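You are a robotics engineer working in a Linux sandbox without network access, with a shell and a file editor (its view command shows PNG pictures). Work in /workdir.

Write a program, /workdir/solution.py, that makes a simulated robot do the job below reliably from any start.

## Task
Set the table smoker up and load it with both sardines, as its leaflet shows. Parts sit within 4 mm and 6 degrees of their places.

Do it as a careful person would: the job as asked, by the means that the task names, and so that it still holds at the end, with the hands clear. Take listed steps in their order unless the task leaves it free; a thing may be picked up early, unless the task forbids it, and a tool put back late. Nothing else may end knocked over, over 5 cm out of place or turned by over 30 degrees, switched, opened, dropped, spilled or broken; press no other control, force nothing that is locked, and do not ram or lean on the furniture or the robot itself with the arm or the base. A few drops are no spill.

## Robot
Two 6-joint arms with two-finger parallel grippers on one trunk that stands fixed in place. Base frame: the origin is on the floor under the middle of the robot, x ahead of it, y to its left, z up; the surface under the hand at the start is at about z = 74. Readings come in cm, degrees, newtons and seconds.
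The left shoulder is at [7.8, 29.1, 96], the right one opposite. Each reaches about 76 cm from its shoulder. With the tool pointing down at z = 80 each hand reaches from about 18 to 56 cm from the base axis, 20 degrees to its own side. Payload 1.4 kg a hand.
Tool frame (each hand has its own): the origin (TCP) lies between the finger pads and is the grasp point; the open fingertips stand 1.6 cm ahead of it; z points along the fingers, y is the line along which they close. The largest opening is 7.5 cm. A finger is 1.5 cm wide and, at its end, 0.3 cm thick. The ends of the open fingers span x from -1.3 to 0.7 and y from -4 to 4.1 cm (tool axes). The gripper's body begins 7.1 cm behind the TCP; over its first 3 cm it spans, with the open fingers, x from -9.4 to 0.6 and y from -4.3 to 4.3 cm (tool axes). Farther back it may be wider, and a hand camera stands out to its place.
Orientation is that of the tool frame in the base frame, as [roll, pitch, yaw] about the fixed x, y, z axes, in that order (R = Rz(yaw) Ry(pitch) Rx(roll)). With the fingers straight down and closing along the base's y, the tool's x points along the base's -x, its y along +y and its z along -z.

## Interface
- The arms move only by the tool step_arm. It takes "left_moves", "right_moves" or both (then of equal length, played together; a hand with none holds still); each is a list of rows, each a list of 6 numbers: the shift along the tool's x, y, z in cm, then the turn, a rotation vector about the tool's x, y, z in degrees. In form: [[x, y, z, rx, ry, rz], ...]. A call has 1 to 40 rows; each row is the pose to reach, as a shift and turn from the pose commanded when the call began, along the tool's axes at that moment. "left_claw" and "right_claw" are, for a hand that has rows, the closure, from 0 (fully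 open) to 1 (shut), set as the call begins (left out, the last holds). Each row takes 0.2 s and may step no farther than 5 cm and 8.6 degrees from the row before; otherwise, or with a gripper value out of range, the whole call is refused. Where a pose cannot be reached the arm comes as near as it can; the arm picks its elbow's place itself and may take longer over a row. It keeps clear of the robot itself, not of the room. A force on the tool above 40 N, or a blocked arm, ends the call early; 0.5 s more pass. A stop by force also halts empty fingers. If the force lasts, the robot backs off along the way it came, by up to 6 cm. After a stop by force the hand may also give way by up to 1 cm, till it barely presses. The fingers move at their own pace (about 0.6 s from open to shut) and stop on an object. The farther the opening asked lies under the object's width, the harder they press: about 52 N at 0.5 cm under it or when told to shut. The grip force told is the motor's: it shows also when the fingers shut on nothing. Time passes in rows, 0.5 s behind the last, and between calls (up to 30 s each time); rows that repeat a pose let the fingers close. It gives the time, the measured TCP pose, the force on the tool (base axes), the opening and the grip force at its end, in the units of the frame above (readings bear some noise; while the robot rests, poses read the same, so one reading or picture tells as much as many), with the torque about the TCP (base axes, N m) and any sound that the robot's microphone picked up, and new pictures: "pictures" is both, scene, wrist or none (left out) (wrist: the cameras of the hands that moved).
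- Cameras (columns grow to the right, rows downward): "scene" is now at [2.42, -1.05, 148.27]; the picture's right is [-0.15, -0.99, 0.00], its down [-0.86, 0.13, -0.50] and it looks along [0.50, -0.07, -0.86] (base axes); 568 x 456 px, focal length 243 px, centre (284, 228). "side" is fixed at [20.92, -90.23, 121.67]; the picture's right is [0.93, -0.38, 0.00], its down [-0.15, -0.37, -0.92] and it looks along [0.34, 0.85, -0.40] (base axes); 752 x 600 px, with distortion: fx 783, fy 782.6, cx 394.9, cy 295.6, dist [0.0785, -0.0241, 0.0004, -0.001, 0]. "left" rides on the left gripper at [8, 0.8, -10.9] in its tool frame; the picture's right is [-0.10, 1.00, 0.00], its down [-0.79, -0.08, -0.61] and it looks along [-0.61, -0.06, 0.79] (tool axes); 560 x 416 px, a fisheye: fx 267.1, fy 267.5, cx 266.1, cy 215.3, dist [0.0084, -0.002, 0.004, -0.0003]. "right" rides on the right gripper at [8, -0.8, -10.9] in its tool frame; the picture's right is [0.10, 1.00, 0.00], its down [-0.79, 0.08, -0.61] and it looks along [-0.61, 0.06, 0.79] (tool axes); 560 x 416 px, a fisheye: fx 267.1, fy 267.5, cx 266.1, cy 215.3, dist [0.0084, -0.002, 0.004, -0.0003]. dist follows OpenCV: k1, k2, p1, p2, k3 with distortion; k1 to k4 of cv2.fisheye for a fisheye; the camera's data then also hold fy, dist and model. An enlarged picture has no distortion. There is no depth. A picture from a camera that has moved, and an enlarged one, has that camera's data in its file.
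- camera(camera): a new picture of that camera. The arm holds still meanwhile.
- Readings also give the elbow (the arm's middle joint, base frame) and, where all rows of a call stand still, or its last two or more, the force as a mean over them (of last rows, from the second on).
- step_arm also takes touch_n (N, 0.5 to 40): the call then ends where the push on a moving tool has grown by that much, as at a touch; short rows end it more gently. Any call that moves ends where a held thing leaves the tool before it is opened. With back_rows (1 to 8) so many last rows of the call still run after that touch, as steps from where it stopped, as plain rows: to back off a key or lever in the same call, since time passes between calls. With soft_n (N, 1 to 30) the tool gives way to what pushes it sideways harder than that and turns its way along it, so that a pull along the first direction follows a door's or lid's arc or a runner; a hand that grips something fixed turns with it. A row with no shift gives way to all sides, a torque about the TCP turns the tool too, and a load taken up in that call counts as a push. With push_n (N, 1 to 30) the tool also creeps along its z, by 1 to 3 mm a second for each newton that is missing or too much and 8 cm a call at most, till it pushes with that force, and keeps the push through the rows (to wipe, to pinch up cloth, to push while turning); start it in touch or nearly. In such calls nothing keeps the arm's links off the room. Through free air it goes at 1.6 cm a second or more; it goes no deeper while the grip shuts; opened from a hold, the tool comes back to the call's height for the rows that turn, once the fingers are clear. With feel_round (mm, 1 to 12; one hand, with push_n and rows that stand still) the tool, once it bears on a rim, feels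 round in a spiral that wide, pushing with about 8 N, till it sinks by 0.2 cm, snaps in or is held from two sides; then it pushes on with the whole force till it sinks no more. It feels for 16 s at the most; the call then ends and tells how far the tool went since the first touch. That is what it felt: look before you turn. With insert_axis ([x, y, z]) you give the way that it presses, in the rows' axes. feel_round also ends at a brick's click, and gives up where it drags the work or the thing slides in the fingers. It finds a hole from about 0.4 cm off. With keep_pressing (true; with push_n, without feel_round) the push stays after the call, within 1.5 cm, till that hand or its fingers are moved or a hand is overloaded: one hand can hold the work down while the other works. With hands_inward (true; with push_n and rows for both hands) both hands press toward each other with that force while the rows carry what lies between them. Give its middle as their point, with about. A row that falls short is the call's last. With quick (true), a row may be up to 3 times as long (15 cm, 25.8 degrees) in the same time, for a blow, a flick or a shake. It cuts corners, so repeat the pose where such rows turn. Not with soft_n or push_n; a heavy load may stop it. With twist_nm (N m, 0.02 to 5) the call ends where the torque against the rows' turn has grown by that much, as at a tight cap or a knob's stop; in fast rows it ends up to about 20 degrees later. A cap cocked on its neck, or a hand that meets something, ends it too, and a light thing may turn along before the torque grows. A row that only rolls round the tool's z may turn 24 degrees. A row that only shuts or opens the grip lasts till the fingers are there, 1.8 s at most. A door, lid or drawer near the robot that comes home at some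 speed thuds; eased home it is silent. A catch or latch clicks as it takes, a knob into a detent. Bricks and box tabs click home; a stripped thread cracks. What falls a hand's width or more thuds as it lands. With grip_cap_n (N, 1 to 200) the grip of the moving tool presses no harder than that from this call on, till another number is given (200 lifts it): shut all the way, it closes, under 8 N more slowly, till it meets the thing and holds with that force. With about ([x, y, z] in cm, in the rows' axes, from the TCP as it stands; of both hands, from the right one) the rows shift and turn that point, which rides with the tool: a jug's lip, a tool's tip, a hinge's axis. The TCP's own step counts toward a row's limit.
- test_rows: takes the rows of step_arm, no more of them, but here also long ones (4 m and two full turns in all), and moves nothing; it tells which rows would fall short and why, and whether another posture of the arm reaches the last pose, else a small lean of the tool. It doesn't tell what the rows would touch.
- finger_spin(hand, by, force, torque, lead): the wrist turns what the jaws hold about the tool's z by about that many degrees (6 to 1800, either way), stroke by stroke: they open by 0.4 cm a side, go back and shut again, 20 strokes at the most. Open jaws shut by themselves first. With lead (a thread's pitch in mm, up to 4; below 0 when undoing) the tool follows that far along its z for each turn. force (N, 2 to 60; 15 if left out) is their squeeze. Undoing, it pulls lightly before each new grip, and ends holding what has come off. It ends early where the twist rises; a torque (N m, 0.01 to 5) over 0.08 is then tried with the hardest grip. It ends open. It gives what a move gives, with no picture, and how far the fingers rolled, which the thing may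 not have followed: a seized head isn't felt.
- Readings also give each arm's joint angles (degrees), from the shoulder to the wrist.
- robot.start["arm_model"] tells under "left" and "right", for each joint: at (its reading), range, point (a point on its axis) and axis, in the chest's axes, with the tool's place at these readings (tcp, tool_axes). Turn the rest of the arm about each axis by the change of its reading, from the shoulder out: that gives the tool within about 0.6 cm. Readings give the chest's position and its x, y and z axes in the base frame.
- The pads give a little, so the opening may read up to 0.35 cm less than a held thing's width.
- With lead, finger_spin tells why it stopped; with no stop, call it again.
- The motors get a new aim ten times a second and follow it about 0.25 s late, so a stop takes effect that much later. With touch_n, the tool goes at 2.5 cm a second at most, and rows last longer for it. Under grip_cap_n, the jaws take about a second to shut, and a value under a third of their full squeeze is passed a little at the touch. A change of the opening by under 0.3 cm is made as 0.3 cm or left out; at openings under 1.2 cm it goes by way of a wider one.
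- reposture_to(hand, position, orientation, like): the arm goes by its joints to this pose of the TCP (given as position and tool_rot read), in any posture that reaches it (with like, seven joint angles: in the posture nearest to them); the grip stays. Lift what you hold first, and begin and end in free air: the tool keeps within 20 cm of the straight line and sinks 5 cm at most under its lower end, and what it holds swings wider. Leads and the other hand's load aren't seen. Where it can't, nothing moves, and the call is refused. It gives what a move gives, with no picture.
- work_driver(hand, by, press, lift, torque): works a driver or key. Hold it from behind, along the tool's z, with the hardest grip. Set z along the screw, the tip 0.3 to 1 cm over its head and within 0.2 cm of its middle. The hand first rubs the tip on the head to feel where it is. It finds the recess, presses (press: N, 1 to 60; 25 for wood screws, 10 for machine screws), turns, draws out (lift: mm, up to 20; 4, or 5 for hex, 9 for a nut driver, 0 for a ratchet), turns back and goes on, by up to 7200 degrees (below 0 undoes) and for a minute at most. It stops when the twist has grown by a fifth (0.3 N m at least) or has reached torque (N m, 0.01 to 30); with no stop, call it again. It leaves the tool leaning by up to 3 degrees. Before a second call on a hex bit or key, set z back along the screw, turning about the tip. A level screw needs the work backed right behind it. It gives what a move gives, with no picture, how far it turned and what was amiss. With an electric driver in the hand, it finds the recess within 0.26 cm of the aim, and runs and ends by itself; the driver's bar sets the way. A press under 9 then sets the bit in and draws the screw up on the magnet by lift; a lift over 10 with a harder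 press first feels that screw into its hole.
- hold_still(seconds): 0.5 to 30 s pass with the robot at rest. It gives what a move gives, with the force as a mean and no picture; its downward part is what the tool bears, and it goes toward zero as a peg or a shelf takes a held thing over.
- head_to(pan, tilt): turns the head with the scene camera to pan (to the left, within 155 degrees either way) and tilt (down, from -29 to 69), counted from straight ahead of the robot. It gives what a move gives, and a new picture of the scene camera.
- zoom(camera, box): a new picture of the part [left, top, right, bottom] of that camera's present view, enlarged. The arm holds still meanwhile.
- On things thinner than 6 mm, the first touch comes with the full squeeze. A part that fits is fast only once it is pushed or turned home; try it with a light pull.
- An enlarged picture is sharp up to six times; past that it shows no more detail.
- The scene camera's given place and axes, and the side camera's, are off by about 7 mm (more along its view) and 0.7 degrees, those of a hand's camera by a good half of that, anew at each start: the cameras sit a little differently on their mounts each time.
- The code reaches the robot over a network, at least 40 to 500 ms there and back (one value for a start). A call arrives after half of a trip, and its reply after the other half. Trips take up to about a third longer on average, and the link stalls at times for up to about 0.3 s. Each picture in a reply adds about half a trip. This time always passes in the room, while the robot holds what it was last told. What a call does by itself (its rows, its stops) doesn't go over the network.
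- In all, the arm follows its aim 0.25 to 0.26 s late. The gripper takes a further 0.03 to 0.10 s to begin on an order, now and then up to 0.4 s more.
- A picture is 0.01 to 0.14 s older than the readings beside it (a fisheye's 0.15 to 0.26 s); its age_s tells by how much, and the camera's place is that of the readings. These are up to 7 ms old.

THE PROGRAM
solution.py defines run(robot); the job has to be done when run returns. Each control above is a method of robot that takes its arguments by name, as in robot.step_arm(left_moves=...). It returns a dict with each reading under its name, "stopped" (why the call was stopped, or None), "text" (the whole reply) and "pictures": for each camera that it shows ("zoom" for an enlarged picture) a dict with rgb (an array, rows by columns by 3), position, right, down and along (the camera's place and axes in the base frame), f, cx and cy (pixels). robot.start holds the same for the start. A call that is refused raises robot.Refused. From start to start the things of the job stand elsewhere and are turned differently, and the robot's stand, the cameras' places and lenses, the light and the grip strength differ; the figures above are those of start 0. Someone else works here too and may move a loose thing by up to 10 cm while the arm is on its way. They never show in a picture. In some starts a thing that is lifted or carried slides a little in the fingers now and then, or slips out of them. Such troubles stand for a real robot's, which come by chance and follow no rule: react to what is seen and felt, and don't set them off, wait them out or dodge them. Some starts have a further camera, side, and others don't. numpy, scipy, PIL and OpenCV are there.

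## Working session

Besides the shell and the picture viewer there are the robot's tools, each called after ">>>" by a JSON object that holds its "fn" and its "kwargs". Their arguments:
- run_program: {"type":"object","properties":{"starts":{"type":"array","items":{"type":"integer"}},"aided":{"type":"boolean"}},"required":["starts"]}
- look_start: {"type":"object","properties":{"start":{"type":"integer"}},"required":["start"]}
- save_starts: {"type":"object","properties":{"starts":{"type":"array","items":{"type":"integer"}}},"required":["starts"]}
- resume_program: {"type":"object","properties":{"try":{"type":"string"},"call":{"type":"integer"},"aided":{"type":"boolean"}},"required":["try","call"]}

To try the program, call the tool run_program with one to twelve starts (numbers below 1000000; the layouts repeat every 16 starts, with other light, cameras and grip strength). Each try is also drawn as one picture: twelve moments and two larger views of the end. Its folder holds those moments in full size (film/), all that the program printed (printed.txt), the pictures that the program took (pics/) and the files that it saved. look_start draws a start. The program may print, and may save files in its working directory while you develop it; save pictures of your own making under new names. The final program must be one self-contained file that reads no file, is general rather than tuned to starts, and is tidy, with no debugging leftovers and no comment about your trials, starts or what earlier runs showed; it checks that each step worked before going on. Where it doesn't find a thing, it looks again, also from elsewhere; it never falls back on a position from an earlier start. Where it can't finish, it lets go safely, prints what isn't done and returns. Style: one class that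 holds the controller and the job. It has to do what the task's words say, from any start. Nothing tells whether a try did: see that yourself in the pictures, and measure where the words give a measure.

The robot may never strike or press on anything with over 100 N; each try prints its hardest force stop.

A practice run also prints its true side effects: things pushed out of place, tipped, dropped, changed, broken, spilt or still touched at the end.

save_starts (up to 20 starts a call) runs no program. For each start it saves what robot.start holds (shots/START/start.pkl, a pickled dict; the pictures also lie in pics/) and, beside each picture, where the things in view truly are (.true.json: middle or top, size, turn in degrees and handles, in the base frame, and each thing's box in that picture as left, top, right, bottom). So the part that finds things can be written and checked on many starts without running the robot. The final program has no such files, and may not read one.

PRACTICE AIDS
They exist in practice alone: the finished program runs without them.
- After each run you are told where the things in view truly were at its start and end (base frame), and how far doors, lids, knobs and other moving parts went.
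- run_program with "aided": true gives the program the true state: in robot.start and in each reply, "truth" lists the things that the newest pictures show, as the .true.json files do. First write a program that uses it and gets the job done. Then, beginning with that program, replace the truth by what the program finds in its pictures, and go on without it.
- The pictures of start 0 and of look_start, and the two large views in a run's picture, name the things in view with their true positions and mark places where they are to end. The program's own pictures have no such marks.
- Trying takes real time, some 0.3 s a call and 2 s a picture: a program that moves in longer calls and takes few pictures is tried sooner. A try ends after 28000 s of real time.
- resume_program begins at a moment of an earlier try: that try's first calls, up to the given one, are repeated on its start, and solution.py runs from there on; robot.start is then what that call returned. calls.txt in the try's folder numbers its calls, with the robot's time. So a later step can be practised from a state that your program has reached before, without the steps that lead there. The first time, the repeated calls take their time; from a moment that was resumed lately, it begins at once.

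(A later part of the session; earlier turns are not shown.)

```bash
cd /workdir; cat src/p4_plan.py
```

```text
# ---------------------------------------------------------------- grasps

# Where each part belongs: on what and how high above that one's foot. On its way down it passes gates, narrow places
# that high above its seat (0: it is lined up once more before it lands), with this clearance. Its height, as the cameras
# tell it, may be off by slack.
Seat = namedtuple('Seat', 'support height gates clearance slack')
SEATS = {'burner': Seat('stand', .6, (.7,), .2, .38), 'pan': Seat('stand', 6.2, (1.2,), .2, .6),
         'cup': Seat('pan', .4, (7.4, .5), .2, .38), 'plate': Seat('pan', .4, (7.4, 3.65, 0), .3, .7),
         'rack': Seat('pan', 4.05, (3.75, 0), .3, .7), 'sardine': Seat('pan', 4.45, (3.35, 0), .25, .6),
         'lid': Seat('pan', 7.05, (.75,), .3, .38)}
STEPS = ('burner', 'pan', 'cup', 'plate', 'rack', 'sardine 1', 'sardine 2', 'lid')
SARDINE_OFFSET = 2.82
ROUND = ('burner', 'cup')
FOOT = {what: np.array(mirrored([corner])) for what, corner in (
    ('stand', (3, 3, 0)), ('burner', (1.5, 1.5, 0)), ('cup', (1.5, 1.5, 0)), ('pan', (9.2, 5.8, 0)), ('plate', (7.65, 5.3, 0)),
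    ('rack', (8.7, 5.3, 0)), ('sardine', (3.5, .2, .8)), ('lid', (8.7, 5.3, 0)))}

# Holds: where on the part, how high the fingertips, the camera's sides, the width held, the opening to come with,
# how far the fingers reach over it, and a cost.
ALL_SIDES = tuple(range(0, 360, 15))
HOLDS = {
    'stand': [((0, 0), .55, ALL_SIDES, 6.2, 7.5, .7, 0)],
    'burner': [((0, 0), 1.15, ALL_SIDES, 5, 6.2, 1.35, 0)],
    'cup': [((0, 0), .8, ALL_SIDES, 4.5, 5.4, 1.2, 0)],
    'lid': [((0, 0), 1.7, ALL_SIDES, 2.8, 4.4, 2, 0)],
    'pan': [((x, y), 5.4, (0, 180), .2, 2, 2.4, .08 * x * x) for x in (-4, -2, 0, 2, 4) for y in (-5.7, 5.7)],
    'plate': [((x, 0), 2.6, (0, 180), .36, 1.8, .8, .5 * x * x) for x in (-1, 0, 1)] + [((0, 0), 2.6, (90, 270), 4, 5, .8, .6)],
    'rack': [((x, 0), 1, (0, 180), .3, 1.8, 2, .4 * x * x) for x in (-1, 0, 1)] + [((0, 0), 1.2, (90, 270), 4.9, 5.9, 1.8, .6)],
    'sardine': [((x, 0), .15, (0, 180), 2.8, 3.3, 1.3, .3 * (x + 1.2) ** 2) for x in (-2.2, -1.2, -.2)],
}
# Grasps of one family differ only by a turn that leaves the part looking the same.
Grasp = namedtuple('Grasp', 'pose centre width opening cost family')


def make_grasps(what):
    grasps, families = [], {}
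    for (x, y), tips, sides, width, opening, depth, cost in HOLDS[what]:
        for side, lean in itertools.product(sides, range(-10, 51, 5)):
            axes = tool((0, 0, 0), side, lean)[:3, :3]
            lowest = min((axes @ [edge, 0, 1.6])[2] for edge in (.7, -.5))
            place = np.array([x, y, 0]) - axes @ [.1, 0, 1.6 - depth / 2]
            same = (x, y, side) if what == 'sardine' else () if what in ROUND else min((x, y, side), (-x, -y, (side + 180) % 360))
            grasps.append(Grasp(pose((*place[:2], tips - lowest), axes), (x, y, tips + depth / 2), width, opening,
                                cost + ((lean - 10) / 30) ** 2, families.setdefault((same, lean), len(families))))
    return sorted(grasps, key=lambda grasp: grasp.family)


def hull(opening):
    """Points on the fingers, the gripper's body and its camera, in the tool frame."""
    finger = ((1.6, .7, -.5, .2), (.8, .75, -1.3, .33), (-.1, .8, -2.2, .47), (-1, .9, -3, .6), (-1.8, .95, -3.8, .9),
              (-2.5, 1, -4.5, 1.2), (-3.5, 1.05, -6, 1.6), (-4.2, 1.1, -9.2, 1.9), (-5.3, 1.1, -9.3, 2.35))
    points = [(x, side * (opening / 2 + y), z) for z, front, back, thick in finger for side in (-1, 1)
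              for x in np.linspace(back, front, 2 + int((front - back) / 2)) for y in (0, thick)]
    points += itertools.product(np.linspace(-9.4, .8, 5), np.linspace(-4.3, 4.3, 5), (-6.3, -8))
    points += itertools.product(range(0, 8), (-1, 1), (-11.3,))
    points += [(8.7 + x, y, z - 11.8) for x, z in ((-1.4, 0), (1.4, 0), (0, 1.4), (0, -1.4)) for y in (-1.8, 1.8)]
    return np.array(points, float)


GRASPS = {what: make_grasps(what) for what in HOLDS}
GRASP_POSES = {what: np.array([grasp.pose for grasp in grasps]) for what, grasps in GRASPS.items()}
GRASP_COSTS = {what: np.array([grasp.cost for grasp in grasps]) for what, grasps in GRASPS.items()}
GRASP_HULLS = {what: np.array([apply(grasp.pose, hull(grasp.opening)) for grasp in grasps]) for what, grasps in GRASPS.items()}
FAMILIES = {what: grasps[-1].family + 1 for what, grasps in GRASPS.items()}
BERTH = .03 + .05 * np.maximum(np.linalg.norm(hull(0) - [0, 0, 1.6], axis=1) - 1, 0)


def by_family(what, costs):
    return costs.reshape(costs.shape[:-1] + (FAMILIES[what], -1))


def others(layout, *names):
    return [(kind(name), T) for name, T in layout.items() if name not in names]


def crowding(what, T, things):
    """A cost for each grasp of a part at T among things; infinite where the hand doesn't fit."""
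    points = apply(T, GRASP_HULLS[what])
    free = np.minimum(room(points, things + [(what, T)]), points[..., 2] - TABLE)
    spare = ((free - BERTH) / (2 * BERTH))[:, BERTH > .3].min(1)
    return np.where((free >= BERTH).all(1), .4 * np.clip(1 - spare, 0, 1) ** 2 + GRASP_COSTS[what] / 2, np.inf)


def access(what, T, things, rise, shunned=()):
    """A cost for each hand and grasp of a part at T, from where it has to go up by rise. It is higher near the
    shunned pairs of hand and tool pose."""
    poses = T @ GRASP_POSES[what]
    costs = np.array([np.maximum(strain(hand, poses), strain(hand, flat(z=rise) @ poses)) for hand in HANDS])
    for hand, failed in shunned:
        costs[HANDS.index(hand)] += .7 * np.exp(-((poses - failed) ** 2 * [4, 4, 4, .05]).sum((1, 2)))
    return costs + crowding(what, T, things)


def survey(what, places, crowded):
    """Like access for many places at once, by place, hand and family, with one crowding for all."""
    usable = np.isfinite(crowded)
    costs = np.full((len(places), 2, len(crowded)), np.inf)
    for h, hand in enumerate(HANDS):
        near = np.linalg.norm(places[:, :2, 3] - SHOULDER[hand][:2], axis=1) < 72
        costs[np.ix_(near, [h], usable)] = (strain(hand, places[near, None] @ GRASP_POSES[what][usable]) + crowded[usable])[:, None]
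    return by_family(what, costs).min(-1)


# ---------------------------------------------------------------- plans

Transfer = namedtuple('Transfer', 'cost hand grasp goal')
Slide = namedtuple('Slide', 'cost route')
TOLL, DETOUR, CRAMPED = 1.5, 3.0, 16.0


def seat_pose(name, layout, flip=0):
    """Where a part belongs, its support being where the layout has it."""
    seat = SEATS[kind(name)]
    offset = {'sardine 1': SARDINE_OFFSET, 'sardine 2': -SARDINE_OFFSET}.get(name, 0)
    return layout[seat.support] @ flat(yaw=flip) @ flat(0, offset, seat.height)


def rise(name):
    return SEATS[kind(name)].gates[0] + 1


def transfer(name, layout, goal, lift, shunned=()):
    """The best hand and grasp to take a part to goal, and that goal turned as the grasp will bring it."""
    what, things = kind(name), others(layout, name)
    pick, place = (by_family(what, access(what, T, things, up, shunned)) for T, up in ((layout[name], 3), (goal, lift)))
    costs = pick.min(-1) + place.min(-1)
    h, family = np.unravel_index(costs.argmin(), costs.shape)
    taken, given = (GRASPS[what][family * pick.shape[-1] + side[h, family].argmin()] for side in (pick, place))
    return Transfer(costs.min(), HANDS[h], taken, goal @ given.pose @ inv(taken.pose))


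def clear_at(what, places, things, ground, margin):
    """At which places a part would stand on the known table with that much room around it."""
    x, y = HALF_SIZE[what]
    ring = [(a, b) for a in np.linspace(-x, x, 9) for b in np.linspace(-y, y, 7)]
    points = apply(places, np.array([(a, b, .5) for a, b in ring]))
    on_table = (points[..., :2] @ ground[:, :2].T + ground[:, 2]).max((1, 2)) < 0
    result = on_table.copy()
    for other, T in things:
        local = np.abs(apply(inv(T), points.reshape(-1, 3))[:, :2]).reshape(len(places), -1, 2)
        result &= np.linalg.norm(np.maximum(local - HALF_SIZE[other], 0), axis=-1).min(1) > margin
    return result


def free_places(name, layout, ground):
    yaws = [0] if kind(name) in ROUND else range(0, 360 if kind(name) == 'sardine' else 180, 20)
    places = np.array([flat(x, y, TABLE, yaw) for x in np.arange(24, 64, 2.) for y in np.arange(-40, 41, 2.) for yaw in yaws])
    return places[clear_at(kind(name), places, others(layout, name), ground, 1.2)]


def resting_place(name, layout, ground, hand, grasp, near):
    """A free place on the table, not far from near, where the hand can put down what it holds."""
    places = free_places(name, layout, ground)
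    places = np.vstack([places @ flat(yaw=yaw) for yaw in range(0, 360, 30 if kind(name) in ROUND else 180)])
    costs = strain(hand, places @ grasp.pose) + .1 * np.linalg.norm(places[:, :2, 3] - near[:2, 3], axis=1)
    for index in np.argsort(costs)[:200]:
        if costs[index] < np.inf and room(apply(places[index] @ grasp.pose, hull(grasp.opening)), others(layout, name)).min() > .8:
            return places[index]
    return near


def stopover(name, layout, goal, ground, shunned):
    """A transfer to a free place on the table from where the part can better be taken to goal."""
    what, things = kind(name), others(layout, name)
    places = free_places(name, layout, ground)
    there = survey(what, places, crowding(what, flat(z=TABLE), []))
    first = (there + by_family(what, access(what, layout[name], things, 3)).min(-1)).min((1, 2))
    second = (there + by_family(what, access(what, goal, things, rise(name))).min(-1)).min((1, 2))
    plans = [Transfer(np.inf, None, None, None)]
    for index in np.argsort(first + second)[:40:4]:
        plan = transfer(name, layout, places[index], 3, shunned)
        onward = transfer(name, {**layout, name: plan.goal}, goal, rise(name), shunned)
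        plans.append(plan._replace(cost=plan.cost + onward.cost))
    return min(plans, key=lambda plan: plan.cost)


def aside(name, layout, ground):
    """A transfer to a free place on the table that leaves more room round the stand."""
    places = free_places(name, layout, ground)
    gaps = np.linalg.norm(apply(places, SKELETON[kind(name)])[..., :2] - layout['stand'][:2, 3], axis=-1).min(1)
    plans = [transfer(name, layout, place, 3) for place in places[np.argsort(-gaps)[:8]]]
    return next((plan for plan in plans if plan.cost < DETOUR), Transfer(np.inf, None, None, None))


def with_stand_at(T, layout, done):
    motion = T @ inv(layout['stand'])
    return {name: motion @ place if name == 'stand' or name in done else place for name, place in layout.items()}


def outlook(layout, done, stands, flips):
    """What each step still to do would cost, by pose of the stand and step."""
    layout, columns = dict(layout), {}
    motions = stands @ inv(layout['stand'])
    built = ['stand'] + list(done)
    for name in (name for name in STEPS if name not in done):
        what, goals = kind(name), [seat_pose(name, layout, flip) for flip in (flips if kind(name) == 'sardine' else [0])]
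        pick = by_family(what, access(what, layout[name], others(layout, name, *built[:len(built) * (len(stands) > 1)]), 3)).min(-1)
        crowded = crowding(what, goals[0], [(kind(part), layout[part]) for part in built])
        place = np.array([survey(what, flat(z=rise(name) / 2) @ motions @ goal, crowded) for goal in goals])
        columns[name] = np.minimum((place + pick).min((2, 3)), place.min((2, 3)) + DETOUR + pick.min())
        layout[name] = goals[0]
        built.append(name)
    costs = np.stack([np.broadcast_to(column, (len(flips), len(stands))) for column in columns.values()], -1)
    best = np.minimum(costs, 20).sum(-1).argmin(0)
    return costs[best, np.arange(len(stands))], np.array(flips)[best]


def burden(costs):
    return np.minimum(costs, 20).sum(-1)


def best_slide(layout, done, ground, flips):
    """The least cost of the steps still to do, and the poses along which the stand is to be slid for that."""
    start = layout['stand']
    stay = Slide(burden(outlook(layout, done, start[None], flips)[0])[0], [])
    if stay.cost < TOLL + .4 * (len(STEPS) - len(done)):
        return stay
    cells = list(itertools.product(range(-11, 4), range(-13, 14), range(-8, 9)))
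    places = np.array([flat(start[0, 3] + 1.75 * i, start[1, 3] + 1.75 * j, TABLE, heading(start) + 15 * k) for i, j, k in cells])
    things = others(layout, 'stand', *done)
    near = np.min([np.linalg.norm(places[:, :2, 3] - SHOULDER[hand][:2], axis=1) for hand in HANDS], axis=0) < 65
    free = {cell: place for cell, place, ok in zip(cells, places, near & clear_at('stand', places, things, ground, .9)) if ok}
    routes, queue = {}, [(0., (0, 0, 0), [])]
    while queue:
        length, cell, route = heapq.heappop(queue)
        if cell not in routes:
            routes[cell] = length, route
            for step in itertools.product((-1, 0, 1), repeat=3):
                after = tuple(np.add(cell, step))
                if after in free and after not in routes:
                    heapq.heappush(queue, (length + np.linalg.norm(step), after, route + [after]))
    ends = [cell for cell in routes if any(cell) and sum(cell) % 2 == 0]
    if not ends:
        return stay
    effort = TOLL + .1 * np.array([routes[cell][0] for cell in ends])
    rough = effort + burden(outlook(layout, done, np.array([free[cell] for cell in ends]), flips)[0])
    slides = [stay]
    for index in np.argsort(rough)[:12:2]:
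        route = [free[cell] for cell in routes[ends[index]][1]]
        costs = outlook(with_stand_at(route[-1], layout, done), done, route[-1][None], flips)[0]
        slides.append(Slide(effort[index] + burden(costs)[0], route))
    return min(slides, key=lambda slide: slide.cost)


def clearing(layout, done, ground, flips, cost):
    """A loose part and its transfer aside, if a slide of the stand then beats this cost."""
    best = None
    for name in ('plate', 'rack', 'cup', 'pan', 'lid'):
        plan = aside(name, layout, ground)
        if plan.cost < np.inf:
            total = DETOUR + plan.cost + best_slide({**layout, name: plan.goal}, done, ground, flips).cost
            if total < cost:
                best, cost = (name, plan), total
    return best


def stroke(layout, done, route, shunned):
    """The hand and grasp to move the stand by, and as much of the route as that grasp can follow."""
    costs = []
    for T in [layout['stand']] + route:
        moved = with_stand_at(T, layout, done)
        costs.append(access('stand', T, others(moved, 'stand'), 1 if costs else 3, shunned))
    worst = np.maximum.accumulate(costs)
    count = max([n for n in range(1, len(route) + 1) if np.isfinite(worst[n].min())], default=0)
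    h, index = np.unravel_index((worst[count] + np.mean(costs[:count + 1], axis=0)).argmin(), worst[count].shape)
    return HANDS[h], GRASPS['stand'][index], route[:count]


def fallen(what, T, things):
    """Where a part lands if it falls straight down from T."""
    falls = np.arange(0, 30, .2)
    points = apply(T, SKELETON[what]) - falls[:, None, None] * [0, 0, 1]
    return flat(z=-falls[np.argmax(np.minimum(room(points, things), points[..., 2] - TABLE).min(1) < .1)]) @ T


def known_table(layout):
    """Half-planes (a x + b y + c < 0) around where the parts stand, and a little farther behind the stand."""
    corners = [apply(T, np.c_[mirrored([(*HALF_SIZE[kind(name)], 0)])]) for name, T in layout.items()]
    behind = layout['stand'][:3, 3] + [[12.5, -7, 0], [12.5, 7, 0]]
    planes = ConvexHull(np.vstack(corners + [behind])[:, :2]).equations
    return planes - [0, 0, 1]
```

```bash
cd /workdir; cat src/p1_geometry.py src/p2_shapes.py
```

```text
"""Sets up the table smoker and loads it with both sardines. Lengths are in cm, angles in degrees."""
import heapq
import itertools
from collections import namedtuple

import cv2
import numpy as np
from scipy.spatial import ConvexHull
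from scipy.spatial.transform import Rotation

TABLE = 74.0
HANDS = ('left', 'right')
EYE = np.eye(4)


# ---------------------------------------------------------------- poses

def pose(position=(0, 0, 0), axes=np.eye(3)):
    T = np.eye(4)
    T[:3, :3], T[:3, 3] = axes, position
    return T


def turn(radians):
    return cv2.Rodrigues(np.asarray(radians, float).reshape(3, 1))[0]


def flat(x=0, y=0, z=0, yaw=0):
    return pose((x, y, z), turn([0, 0, np.radians(yaw)]))


def heading(T):
    return np.degrees(np.arctan2(T[1, 0], T[0, 0]))


def tilt(T):
    return np.degrees(np.arccos(np.clip(T[2, 2], -1, 1)))


def inv(T):
    return pose(-T[:3, :3].T @ T[:3, 3], T[:3, :3].T)


def apply(T, points):
    return np.asarray(points) @ np.swapaxes(T[..., :3, :3], -1, -2) + (T[:3, 3] if T.ndim == 2 else T[:, None, :3, 3])


def nudge(T, step):
    """T shifted by step[:3] and turned about its own origin by step[3:] (radians)."""
    return pose(T[:3, 3] + step[:3], turn(step[3:]) @ T[:3, :3])


def between(A, B):
    """The nudge that takes A to B."""
    return np.r_[B[:3, 3] - A[:3, 3], Rotation.from_matrix(B[:3, :3] @ A[:3, :3].T).as_rotvec()]


def spread(shift, angle):
    """Covariance of a nudge with these standard deviations."""
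    return np.diag(np.r_[np.ones(3) * shift, np.ones(3) * np.radians(angle)] ** 2)


def lever(arm):
    """How a nudge of a body acts at a point that far from its pivot."""
    return np.block([[np.eye(3), np.cross(np.eye(3), arm).T], [np.zeros((3, 3)), np.eye(3)]])


def both(T):
    """T's axes, for both halves of a nudge."""
    return np.kron(np.eye(2), T[:3, :3])


def turned(covariance, T):
    return both(T) @ covariance @ both(T).T


def tool(position, side=180, lean=0):
    """Fingers down, the hand's camera on the given side, the hand leaning toward it."""
    return flat(*position, side) @ pose(axes=np.diag([1., -1, -1]) @ turn([0, -np.radians(lean), 0]))


# ---------------------------------------------------------------- arm

UPPER_ARM, FOREARM, WRIST, HAND, ROLL_OFFSET, STRAIGHT_ELBOW = 26.4, 25.22, 7.39, 16.6, 4.44, 13.74
SHOULDER = {'left': np.array([6., 30, 96]), 'right': np.array([6., -30, 96])}
BODY_FRONT = 19
HAND_CORNERS = np.array([(x, side * y, z) for x, y, z in ((10, 2, -12), (1, 4.5, -7), (-9.4, 4.5, -7)) for side in (-1, 1)])


def joints(hand, T):
    """Six joint angles for tool poses, and seventh the distance from shoulder to wrist."""
    x, z = T[..., :3, 0], T[..., :3, 2]
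    wrist = T[..., :3, 3] - ROLL_OFFSET * x - HAND * z - SHOULDER[hand]
    swing = np.arctan2(wrist[..., 1], wrist[..., 0])
    ahead = np.stack([np.cos(swing), np.sin(swing), 0 * swing], -1)
    pitch = np.arctan2((z * ahead).sum(-1), z[..., 2]) % (2 * np.pi)
    sideways = np.arcsin(np.clip(z[..., 1] * ahead[..., 0] - z[..., 0] * ahead[..., 1], -1, 1))
    out = np.hypot(wrist[..., 0], wrist[..., 1]) - 2 - WRIST * np.sin(pitch)
    up = wrist[..., 2] - WRIST * np.cos(pitch)
    span = np.hypot(out, up)
    bend = np.arccos(np.clip((span ** 2 - UPPER_ARM ** 2 - FOREARM ** 2) / (2 * UPPER_ARM * FOREARM), -1, 1))
    shoulder = np.arctan2(out, up) - np.arctan2(FOREARM * np.sin(bend), UPPER_ARM + FOREARM * np.cos(bend))
    unrolled = ahead * np.cos(pitch)[..., None] - np.array([0, 0, 1.]) * np.sin(pitch)[..., None]
    roll = np.arctan2((np.cross(unrolled, x) * z).sum(-1), (unrolled * x).sum(-1))
    elbow = bend + np.radians(STRAIGHT_ELBOW)
    angles = np.stack([swing, shoulder, elbow, pitch - shoulder - elbow, sideways, roll], -1)
    return np.concatenate([np.degrees(angles), span[..., None]], -1)


def forward(hand, q):
    """The tool pose at these joint angles."""
    swing, shoulder, elbow, wrist, sideways, roll = np.radians(q[:6])
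    ahead, across = np.array([np.cos(swing), np.sin(swing), 0]), np.array([-np.sin(swing), np.cos(swing), 0])

    def link(angle):
        return ahead * np.sin(angle) + np.array([0, 0, np.cos(angle)])

    pitch = shoulder + elbow + wrist
    place = (SHOULDER[hand] + 2 * ahead + UPPER_ARM * link(shoulder) + WRIST * link(pitch)
             + FOREARM * link(shoulder + elbow - np.radians(STRAIGHT_ELBOW)))
    z, unrolled = link(pitch) * np.cos(sideways) + across * np.sin(sideways), link(pitch + np.pi / 2)
    x = unrolled * np.cos(roll) + np.cross(z, unrolled) * np.sin(roll)
    return pose(place + ROLL_OFFSET * x + HAND * z, np.c_[x, np.cross(z, x), z])


def strain(hand, T):
    """Grows as tool poses near the arm's limits or the robot's body; infinite beyond them."""
    inward = -(T[..., 0, :3] @ HAND_CORNERS.T).min(-1) - T[..., 0, 3]
    q = np.concatenate([np.abs(joints(hand, T)[..., 3:]), inward[..., None]], -1)
    easy, limit = np.array([72, 45, 90, 46, -BODY_FRONT - 2.5]), np.array([85, 75, 113, 50.6, -BODY_FRONT])
    over = np.maximum((q - easy) / (limit - easy), 0)
    return np.where(over.max(-1) < 1, over ** 3 @ [1, 1, 1, 2, 1], np.inf)


def within_reach(hand, T):
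    """The joint angles for a tool pose, leant outward a little and then drawn toward the shoulder as far as needed."""
    toward = np.r_[SHOULDER[hand][:2] - T[:2, 3], 0]
    toward /= np.linalg.norm(toward)
    steps = [np.r_[toward * max(0, .4 * (n - 4)), np.radians(min(n, 4)) * np.cross([0, 0, 1], toward)] for n in np.arange(0, 24, .5)]
    q = joints(hand, np.array([nudge(T, step) for step in steps]))
    return q[np.argmax((q[:, 6] < 51.4) & (np.abs(q[:, 3]) < 86.5)), :6]


def eased(start, goal, pace):
    """Tool poses from start to goal, about pace apart; the camera swings round on the robot's side."""
    sides = [np.degrees(np.arctan2(T[0, 1], -T[1, 1])) % 360 for T in (start, goal)]
    A, B = (pose(T[:3, 3], (flat(yaw=-side) @ T)[:3, :3]) for T, side in zip((start, goal), sides))
    step, swing = between(A, B), sides[1] - sides[0]
    length = max(np.linalg.norm(step[:3]), np.hypot(swing, np.degrees(np.linalg.norm(step[3:]))) / 2.5)
    shares = np.linspace(0, 1, int(1.5 * length / pace) + 2 + 2 * (length > .3))[1:]
    return [pose(T[:3, 3], (flat(yaw=sides[0] + swing * share) @ T)[:3, :3])
            for share in shares ** 2 * (3 - 2 * shares) for T in [nudge(A, step * share)]]


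# ---------------------------------------------------------------- shapes
# Each has its origin in the middle of its foot and its x axis along its length. Lines, circles (radius, z) and the
# flanks of rods (end, end, radius) or of a fish's body (x, half width) are what a camera sees as edges; along gaps it
# should see none. Boxes and tubes (inner radius, outer radius, z0, z1) hide what is behind them, lattices other parts only.

Shape = namedtuple('Shape', 'lines boxes circles rods tubes body lattices gaps', defaults=((),) * 8)


def mirrored(items, axes=(0, 1)):
    items = [np.array(item, float) for item in items]
    for axis in axes:
        items += [item * np.where(np.arange(3) == axis, -1, 1) for item in items]
    return items


def path(*points):
    return list(zip(points[:-1], points[1:]))


def rectangle(x, y, z, corner=0.0):
    return (mirrored([((x, corner - y, z), (x, y - corner, z))], (0,))
            + mirrored([((corner - x, y, z), (x - corner, y, z))], (1,)))


def block(x, y, z0, z1):
    return rectangle(x, y, z1) + rectangle(x, y, z0) + mirrored([((x, y, z0), (x, y, z1))])


def upright(radius, z0, z1):
    return (0, 0, z0), (0, 0, z1), radius


def stand_shape():
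    post = (path((7.7, 6.4, .42), (7.7, 6.4, 7.4), (9.8, 6.4, 7.4), (9.8, 4.3, 7.4), (9.8, 4.3, .42))
            + path((7.7, 6, .42), (7.7, 6, 7.4), (9.4, 6, 7.4), (9.4, 4.3, 7.4), (9.4, 4.3, .42))
            + path((9.8, 6.4, 0), (9.8, 6.4, 7.4)))
    bar = [((x, -y, z), (x, y, z)) for x, y in ((7.25, 6), (9.8, 4.3)) for z in (5.75, 6.15)]
    base = mirrored([((-7.7, 6.4, .42), (7.7, 6.4, .42))], (1,)) + mirrored([((9.8, -4.3, .42), (9.8, 4.3, .42))], (0,))
    return Shape(lines=rectangle(9.8, 6.4, 0) + base + mirrored(post) + mirrored(bar, (0,)),
                 boxes=[((-9.8, -6.4, 0), (9.8, 6.4, .42))] + mirrored([((7.25, -6.2, 5.75), (9.8, 6.2, 6.15))], (0,))
                 + mirrored([((7.7, 6, 0), (9.8, 6.4, 7.4)), ((9.4, 4.3, 0), (9.8, 6.4, 7.4))]),
                 circles=[(2.7, 1.25), (3.1, 1.25), (2.7, .42), (3.1, .42)], tubes=[(2.7, 3.1, 0, 1.25)])


def pan_shape():
    ledge = [((x, -5.6, z), (x, 5.6, z)) for x, z in ((7.95, 4.05), (7.95, 3.75), (9, 4.05))]
    handle = [((10.6, -2, z), (10.6, 2, z)) for z in (5.3, 6.55)]
    rims = [line for size in ((9.2, 5.8, 7.8), (9, 5.6, 7.8), (9.2, 5.8, 0), (9, 5.57, .33)) for line in rectangle(*size, .4)]
    end = [((9, -5.6, 0), (9.2, 5.6, 7.8)), ((7.95, -5.6, 3.75), (9, 5.6, 4.05)), ((9.2, -2, 5.4), (10.6, 2, 6.6))]
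    return Shape(lines=rims + mirrored([((9.15, 5.68, 0), (9.15, 5.68, 7.8))]) + mirrored(ledge + handle, (0,)),
                 boxes=[((-9.2, -5.8, 0), (9.2, 5.8, .2))] + mirrored(end, (0,))
                 + mirrored([((-9, 5.6, 0), (9, 5.8, 7.8))], (1,)),
                 circles=[(2.45, .75), (2.8, .75), (2.45, .2), (2.8, .2)], tubes=[(2.45, 2.8, 0, .75)])


def plate_shape():
    legs = (mirrored([((7.65, -5.3, 0), (7.65, 5.3, 0))], (0,))
            + mirrored([((7.65, 5.3, 0), (7.65, 5.3, 2.5)), ((7.38, 5.3, 0), (7.38, 5.3, 2.23))]))
    return Shape(lines=rectangle(7.65, 5.3, 2.5) + legs + mirrored([((-7.38, 5.3, 2.23), (7.38, 5.3, 2.23))], (1,))
                 + block(2, .18, 2.5, 3.4),
                 boxes=[((-7.65, -5.3, 2.23), (7.65, 5.3, 2.5)), ((-2, -.18, 2.5), (2, .18, 3.4))]
                 + mirrored([((7.38, -5.3, 0), (7.65, 5.3, 2.5))], (0,)))


def rack_shape():
    wires = mirrored([((x, 2.8, .3), (x, 4.3, .3)) for x in np.linspace(-7.93, 7.93, 11)], (1,))
    return Shape(lines=block(2.45, .15, .4, 2.97), boxes=[((-2.45, -.15, .4), (2.45, .15, 2.97))],
                 rods=[(*rod, .15) for rod in rectangle(8.55, 5.15, .15, .3)] + [(*wire, .1) for wire in wires],
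                 lattices=[((-8.7, -5.3, 0), (8.7, 5.3, .25))], gaps=mirrored([((x, -4.5, .2), (x, 4.5, .2)) for x in (9.1, 9.4)], (0,)))


def fingers_shape(opening):
    """The edges of the fingers that their camera sees, in the tool frame."""
    y = opening / 2
    return Shape(lines=mirrored(path((.9, y + .12, -5.25), (.9, y, -1.4), (.9, y, 1.25), (.9, y + .2, 1.25),
                                     (.9, y + .6, -1.4), (.9, y + 2.3, -5.55)), (1,)))


def gripper_shape(opening):
    """What the hand and forearm hide, in the tool frame."""
    y = opening / 2
    finger = [((back, y, z0), (1, y + thick, z1))
              for z0, z1, back, thick in ((0, 1.6, -2, .5), (-1.5, 0, -3.4, .8), (-3, -1.5, -5, 1.4), (-6, -3, -9.4, 2.4))]
    return Shape(boxes=mirrored(finger, (1,)) + [((-9.4, -4.5, -9), (1, 4.5, -5.5)), ((-8, -3.5, -26), (-.9, 3.5, -7))])


SHAPES = {
    'stand': stand_shape(),
    'pan': pan_shape(),
    'plate': plate_shape(),
    'burner': Shape(circles=[(2.5, 0), (2.5, 2.5), (1.65, 3), (1.65, 3.6), (1.35, 3.6)],
                    rods=[upright(2.5, 0, 2.5), upright(1.65, 3, 3.6)], tubes=[(0, 2.5, 0, 2.5), (0, 1.65, 0, 3.6)]),
    'cup': Shape(circles=[(2.25, 0), (2.25, 2), (2.12, 2), (2.12, 1.7)], rods=[upright(2.25, 0, 2)],
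                 tubes=[(0, 2.25, 0, 1.7), (2.12, 2.25, 0, 2)]),
    'rack': rack_shape(),
    'lid': Shape(lines=rectangle(8.7, 5.3, 0), gaps=rectangle(8.7, 5.3, 1.05, 1),
                 boxes=[((-9.27, -5.87, .8), (9.27, 5.87, 1.05)), ((-8.7, -5.3, 0), (8.7, 5.3, .8))],
                 rods=[upright(1.4, 2.1, 3.6)] + [(*rod, .14) for rod in rectangle(9.28, 5.88, .925)],
                 circles=[(1.4, 2.1), (1.4, 3.6)], tubes=[(0, 1.4, 2.1, 3.6)]),
    'tray': Shape(lines=rectangle(8, 6.25, .8, 1.2) + rectangle(7.75, 6, .9, 1.2), boxes=[((-7.7, -6, 0), (7.7, 6, .25))],
                  lattices=mirrored([((7.75, -6.25, 0), (8, 6.25, .9))], (0,)) + mirrored([((-8, 6, 0), (8, 6.25, .9))], (1,))),
    'sardine': Shape(lines=mirrored(path((5.2, .42, .8), (7.03, 1.41, .8), (5.77, 0, .8)), (1,)) + path((-6.8, -.15, .8), (-6.8, .15, .8)),
                     body=[(-6.8, .15), (-6.55, .38), (-5.6, .85), (-4, 1.19), (-1.7, 1.33), (1, 1.23), (3.3, .84), (5.2, .31)],
                     boxes=[((-4, -.8, .35), (1, .8, 1.25))], lattices=[((-5, -1.3, .5), (2.5, 1.3, 1.1)), ((-6.8, -.9, 0), (6.8, .9, 1.6))]),
}


def kind(name):
    return name.split()[0]


def outline(shape, eye, step):
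    """Points along the shape's edges as seen from eye, their directions, and a number for each edge, below zero for gaps."""
    lines = [np.array(line, float) for line in shape.lines]
    for side in (-1, 1):
        for a, b, r in shape.rods:
            ends = np.array([a, b], float)
            axis = (ends[1] - ends[0]) / np.linalg.norm(ends[1] - ends[0])
            toward = eye - ends[0] - axis * (axis @ (eye - ends[0]))
            far = max(np.linalg.norm(toward), r)
            lines.append(ends + r / far * (r / far * toward + side * np.sqrt(1 - (r / far) ** 2) * np.cross(axis, toward)))
        if shape.body:
            x, r = np.array(shape.body).T
            y, z = eye[1], (eye[2] - .75) / .59
            a = np.arctan2(z, y) + side * np.arccos(np.clip((r + np.gradient(r, x) * (eye[0] - x)) / np.hypot(y, z), -.8, .8))
            lines += [np.array(line) for line in path(*np.c_[x, r * np.cos(a), .75 + .59 * r * np.sin(a)])]
    points, ways, numbers = [], [], []
    for number, (a, b) in enumerate([*shape.gaps, *lines], -len(shape.gaps)):
        length = np.linalg.norm(b - a)
        n = max(1, int(length / step))
        points.append(a + (np.arange(n)[:, None] + .5) / n * (b - a))
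        ways.append(np.tile((b - a) / length, (n, 1)))
        numbers.append(np.full(n, number))
    for number, (r, z) in enumerate(shape.circles):
        n = max(16, int(2 * np.pi * r / step))
        a = (np.arange(n) + .5) * 2 * np.pi / n
        points.append(np.c_[r * np.cos(a), r * np.sin(a), np.full(n, z)])
        ways.append(np.c_[-np.sin(a), np.cos(a), 0 * a])
        numbers.append(len(lines) + 4 * number + np.arange(n) * 4 // n)
    return np.vstack(points), np.vstack(ways), np.concatenate(numbers)


def hidden(shape, points, eye, grow):
    """Which points the shape hides from eye: grown a little for other things, shrunk for its own edges."""
    ray = eye - points
    ray[np.abs(ray) < 1e-9] = 1e-9
    result = np.zeros(len(points), bool)
    if shape.boxes:
        boxes = np.sort([*shape.boxes, *shape.lattices * (grow > 0)], axis=1)
        a, b = ((boxes[:, 0] - grow - points[:, None]) / ray[:, None], (boxes[:, 1] + grow - points[:, None]) / ray[:, None])
        result |= (np.maximum(np.minimum(a, b).max(2), 0) < np.minimum(np.maximum(a, b).min(2), 1)).any(1)
    for inner, outer, z0, z1 in shape.tubes:
        a, b = (z0 - grow - points[:, 2]) / ray[:, 2], (z1 + grow - points[:, 2]) / ray[:, 2]
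        enter, leave = np.maximum(np.minimum(a, b), 0), np.minimum(np.maximum(a, b), 1)
        closest = np.clip(-(points[:, :2] * ray[:, :2]).sum(1) / (ray[:, :2] ** 2).sum(1), enter, leave)
        r = [np.linalg.norm(points[:, :2] + t[:, None] * ray[:, :2], axis=1) for t in (enter, leave, closest)]
        result |= (enter < leave) & (r[2] < outer + grow) & (np.maximum(r[0], r[1]) > (inner - grow if inner else -1))
    return result


def distance(shape, points):
    """From points to the shape; zero inside it."""
    result = np.full(points.shape[:-1], np.inf)
    for box in list(shape.boxes) + list(shape.lattices):
        low, high = np.sort(box, axis=0)
        result = np.minimum(result, (np.maximum(np.maximum(low - points, points - high), 0) ** 2).sum(-1))
    for inner, outer, z0, z1 in shape.tubes:
        r, z = np.hypot(points[..., 0], points[..., 1]), points[..., 2]
        result = np.minimum(result, (r - np.clip(r, inner, outer)) ** 2 + (z - np.clip(z, z0, z1)) ** 2)
    return np.sqrt(result)


def room(points, things):
    """From points to the nearest of things, a list of (kind, pose)."""
    result = np.full(points.shape[:-1], 9.0)
    for what, T in things:
        local = apply(inv(T), points.reshape(-1, 3)).reshape(points.shape)
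        near = (np.abs(local[..., :2]) < HALF_SIZE[what] + 4).all(-1) & (local[..., 2] < 12)
        result[near] = np.minimum(result[near], distance(SHAPES[what], local[near]))
    return result


SKELETON = {what: outline(shape._replace(gaps=()), np.array([0, 0, 50.]), 1.2)[0] for what, shape in SHAPES.items()}
HALF_SIZE = {what: np.abs(points[:, :2]).max(0) for what, points in SKELETON.items()}
```

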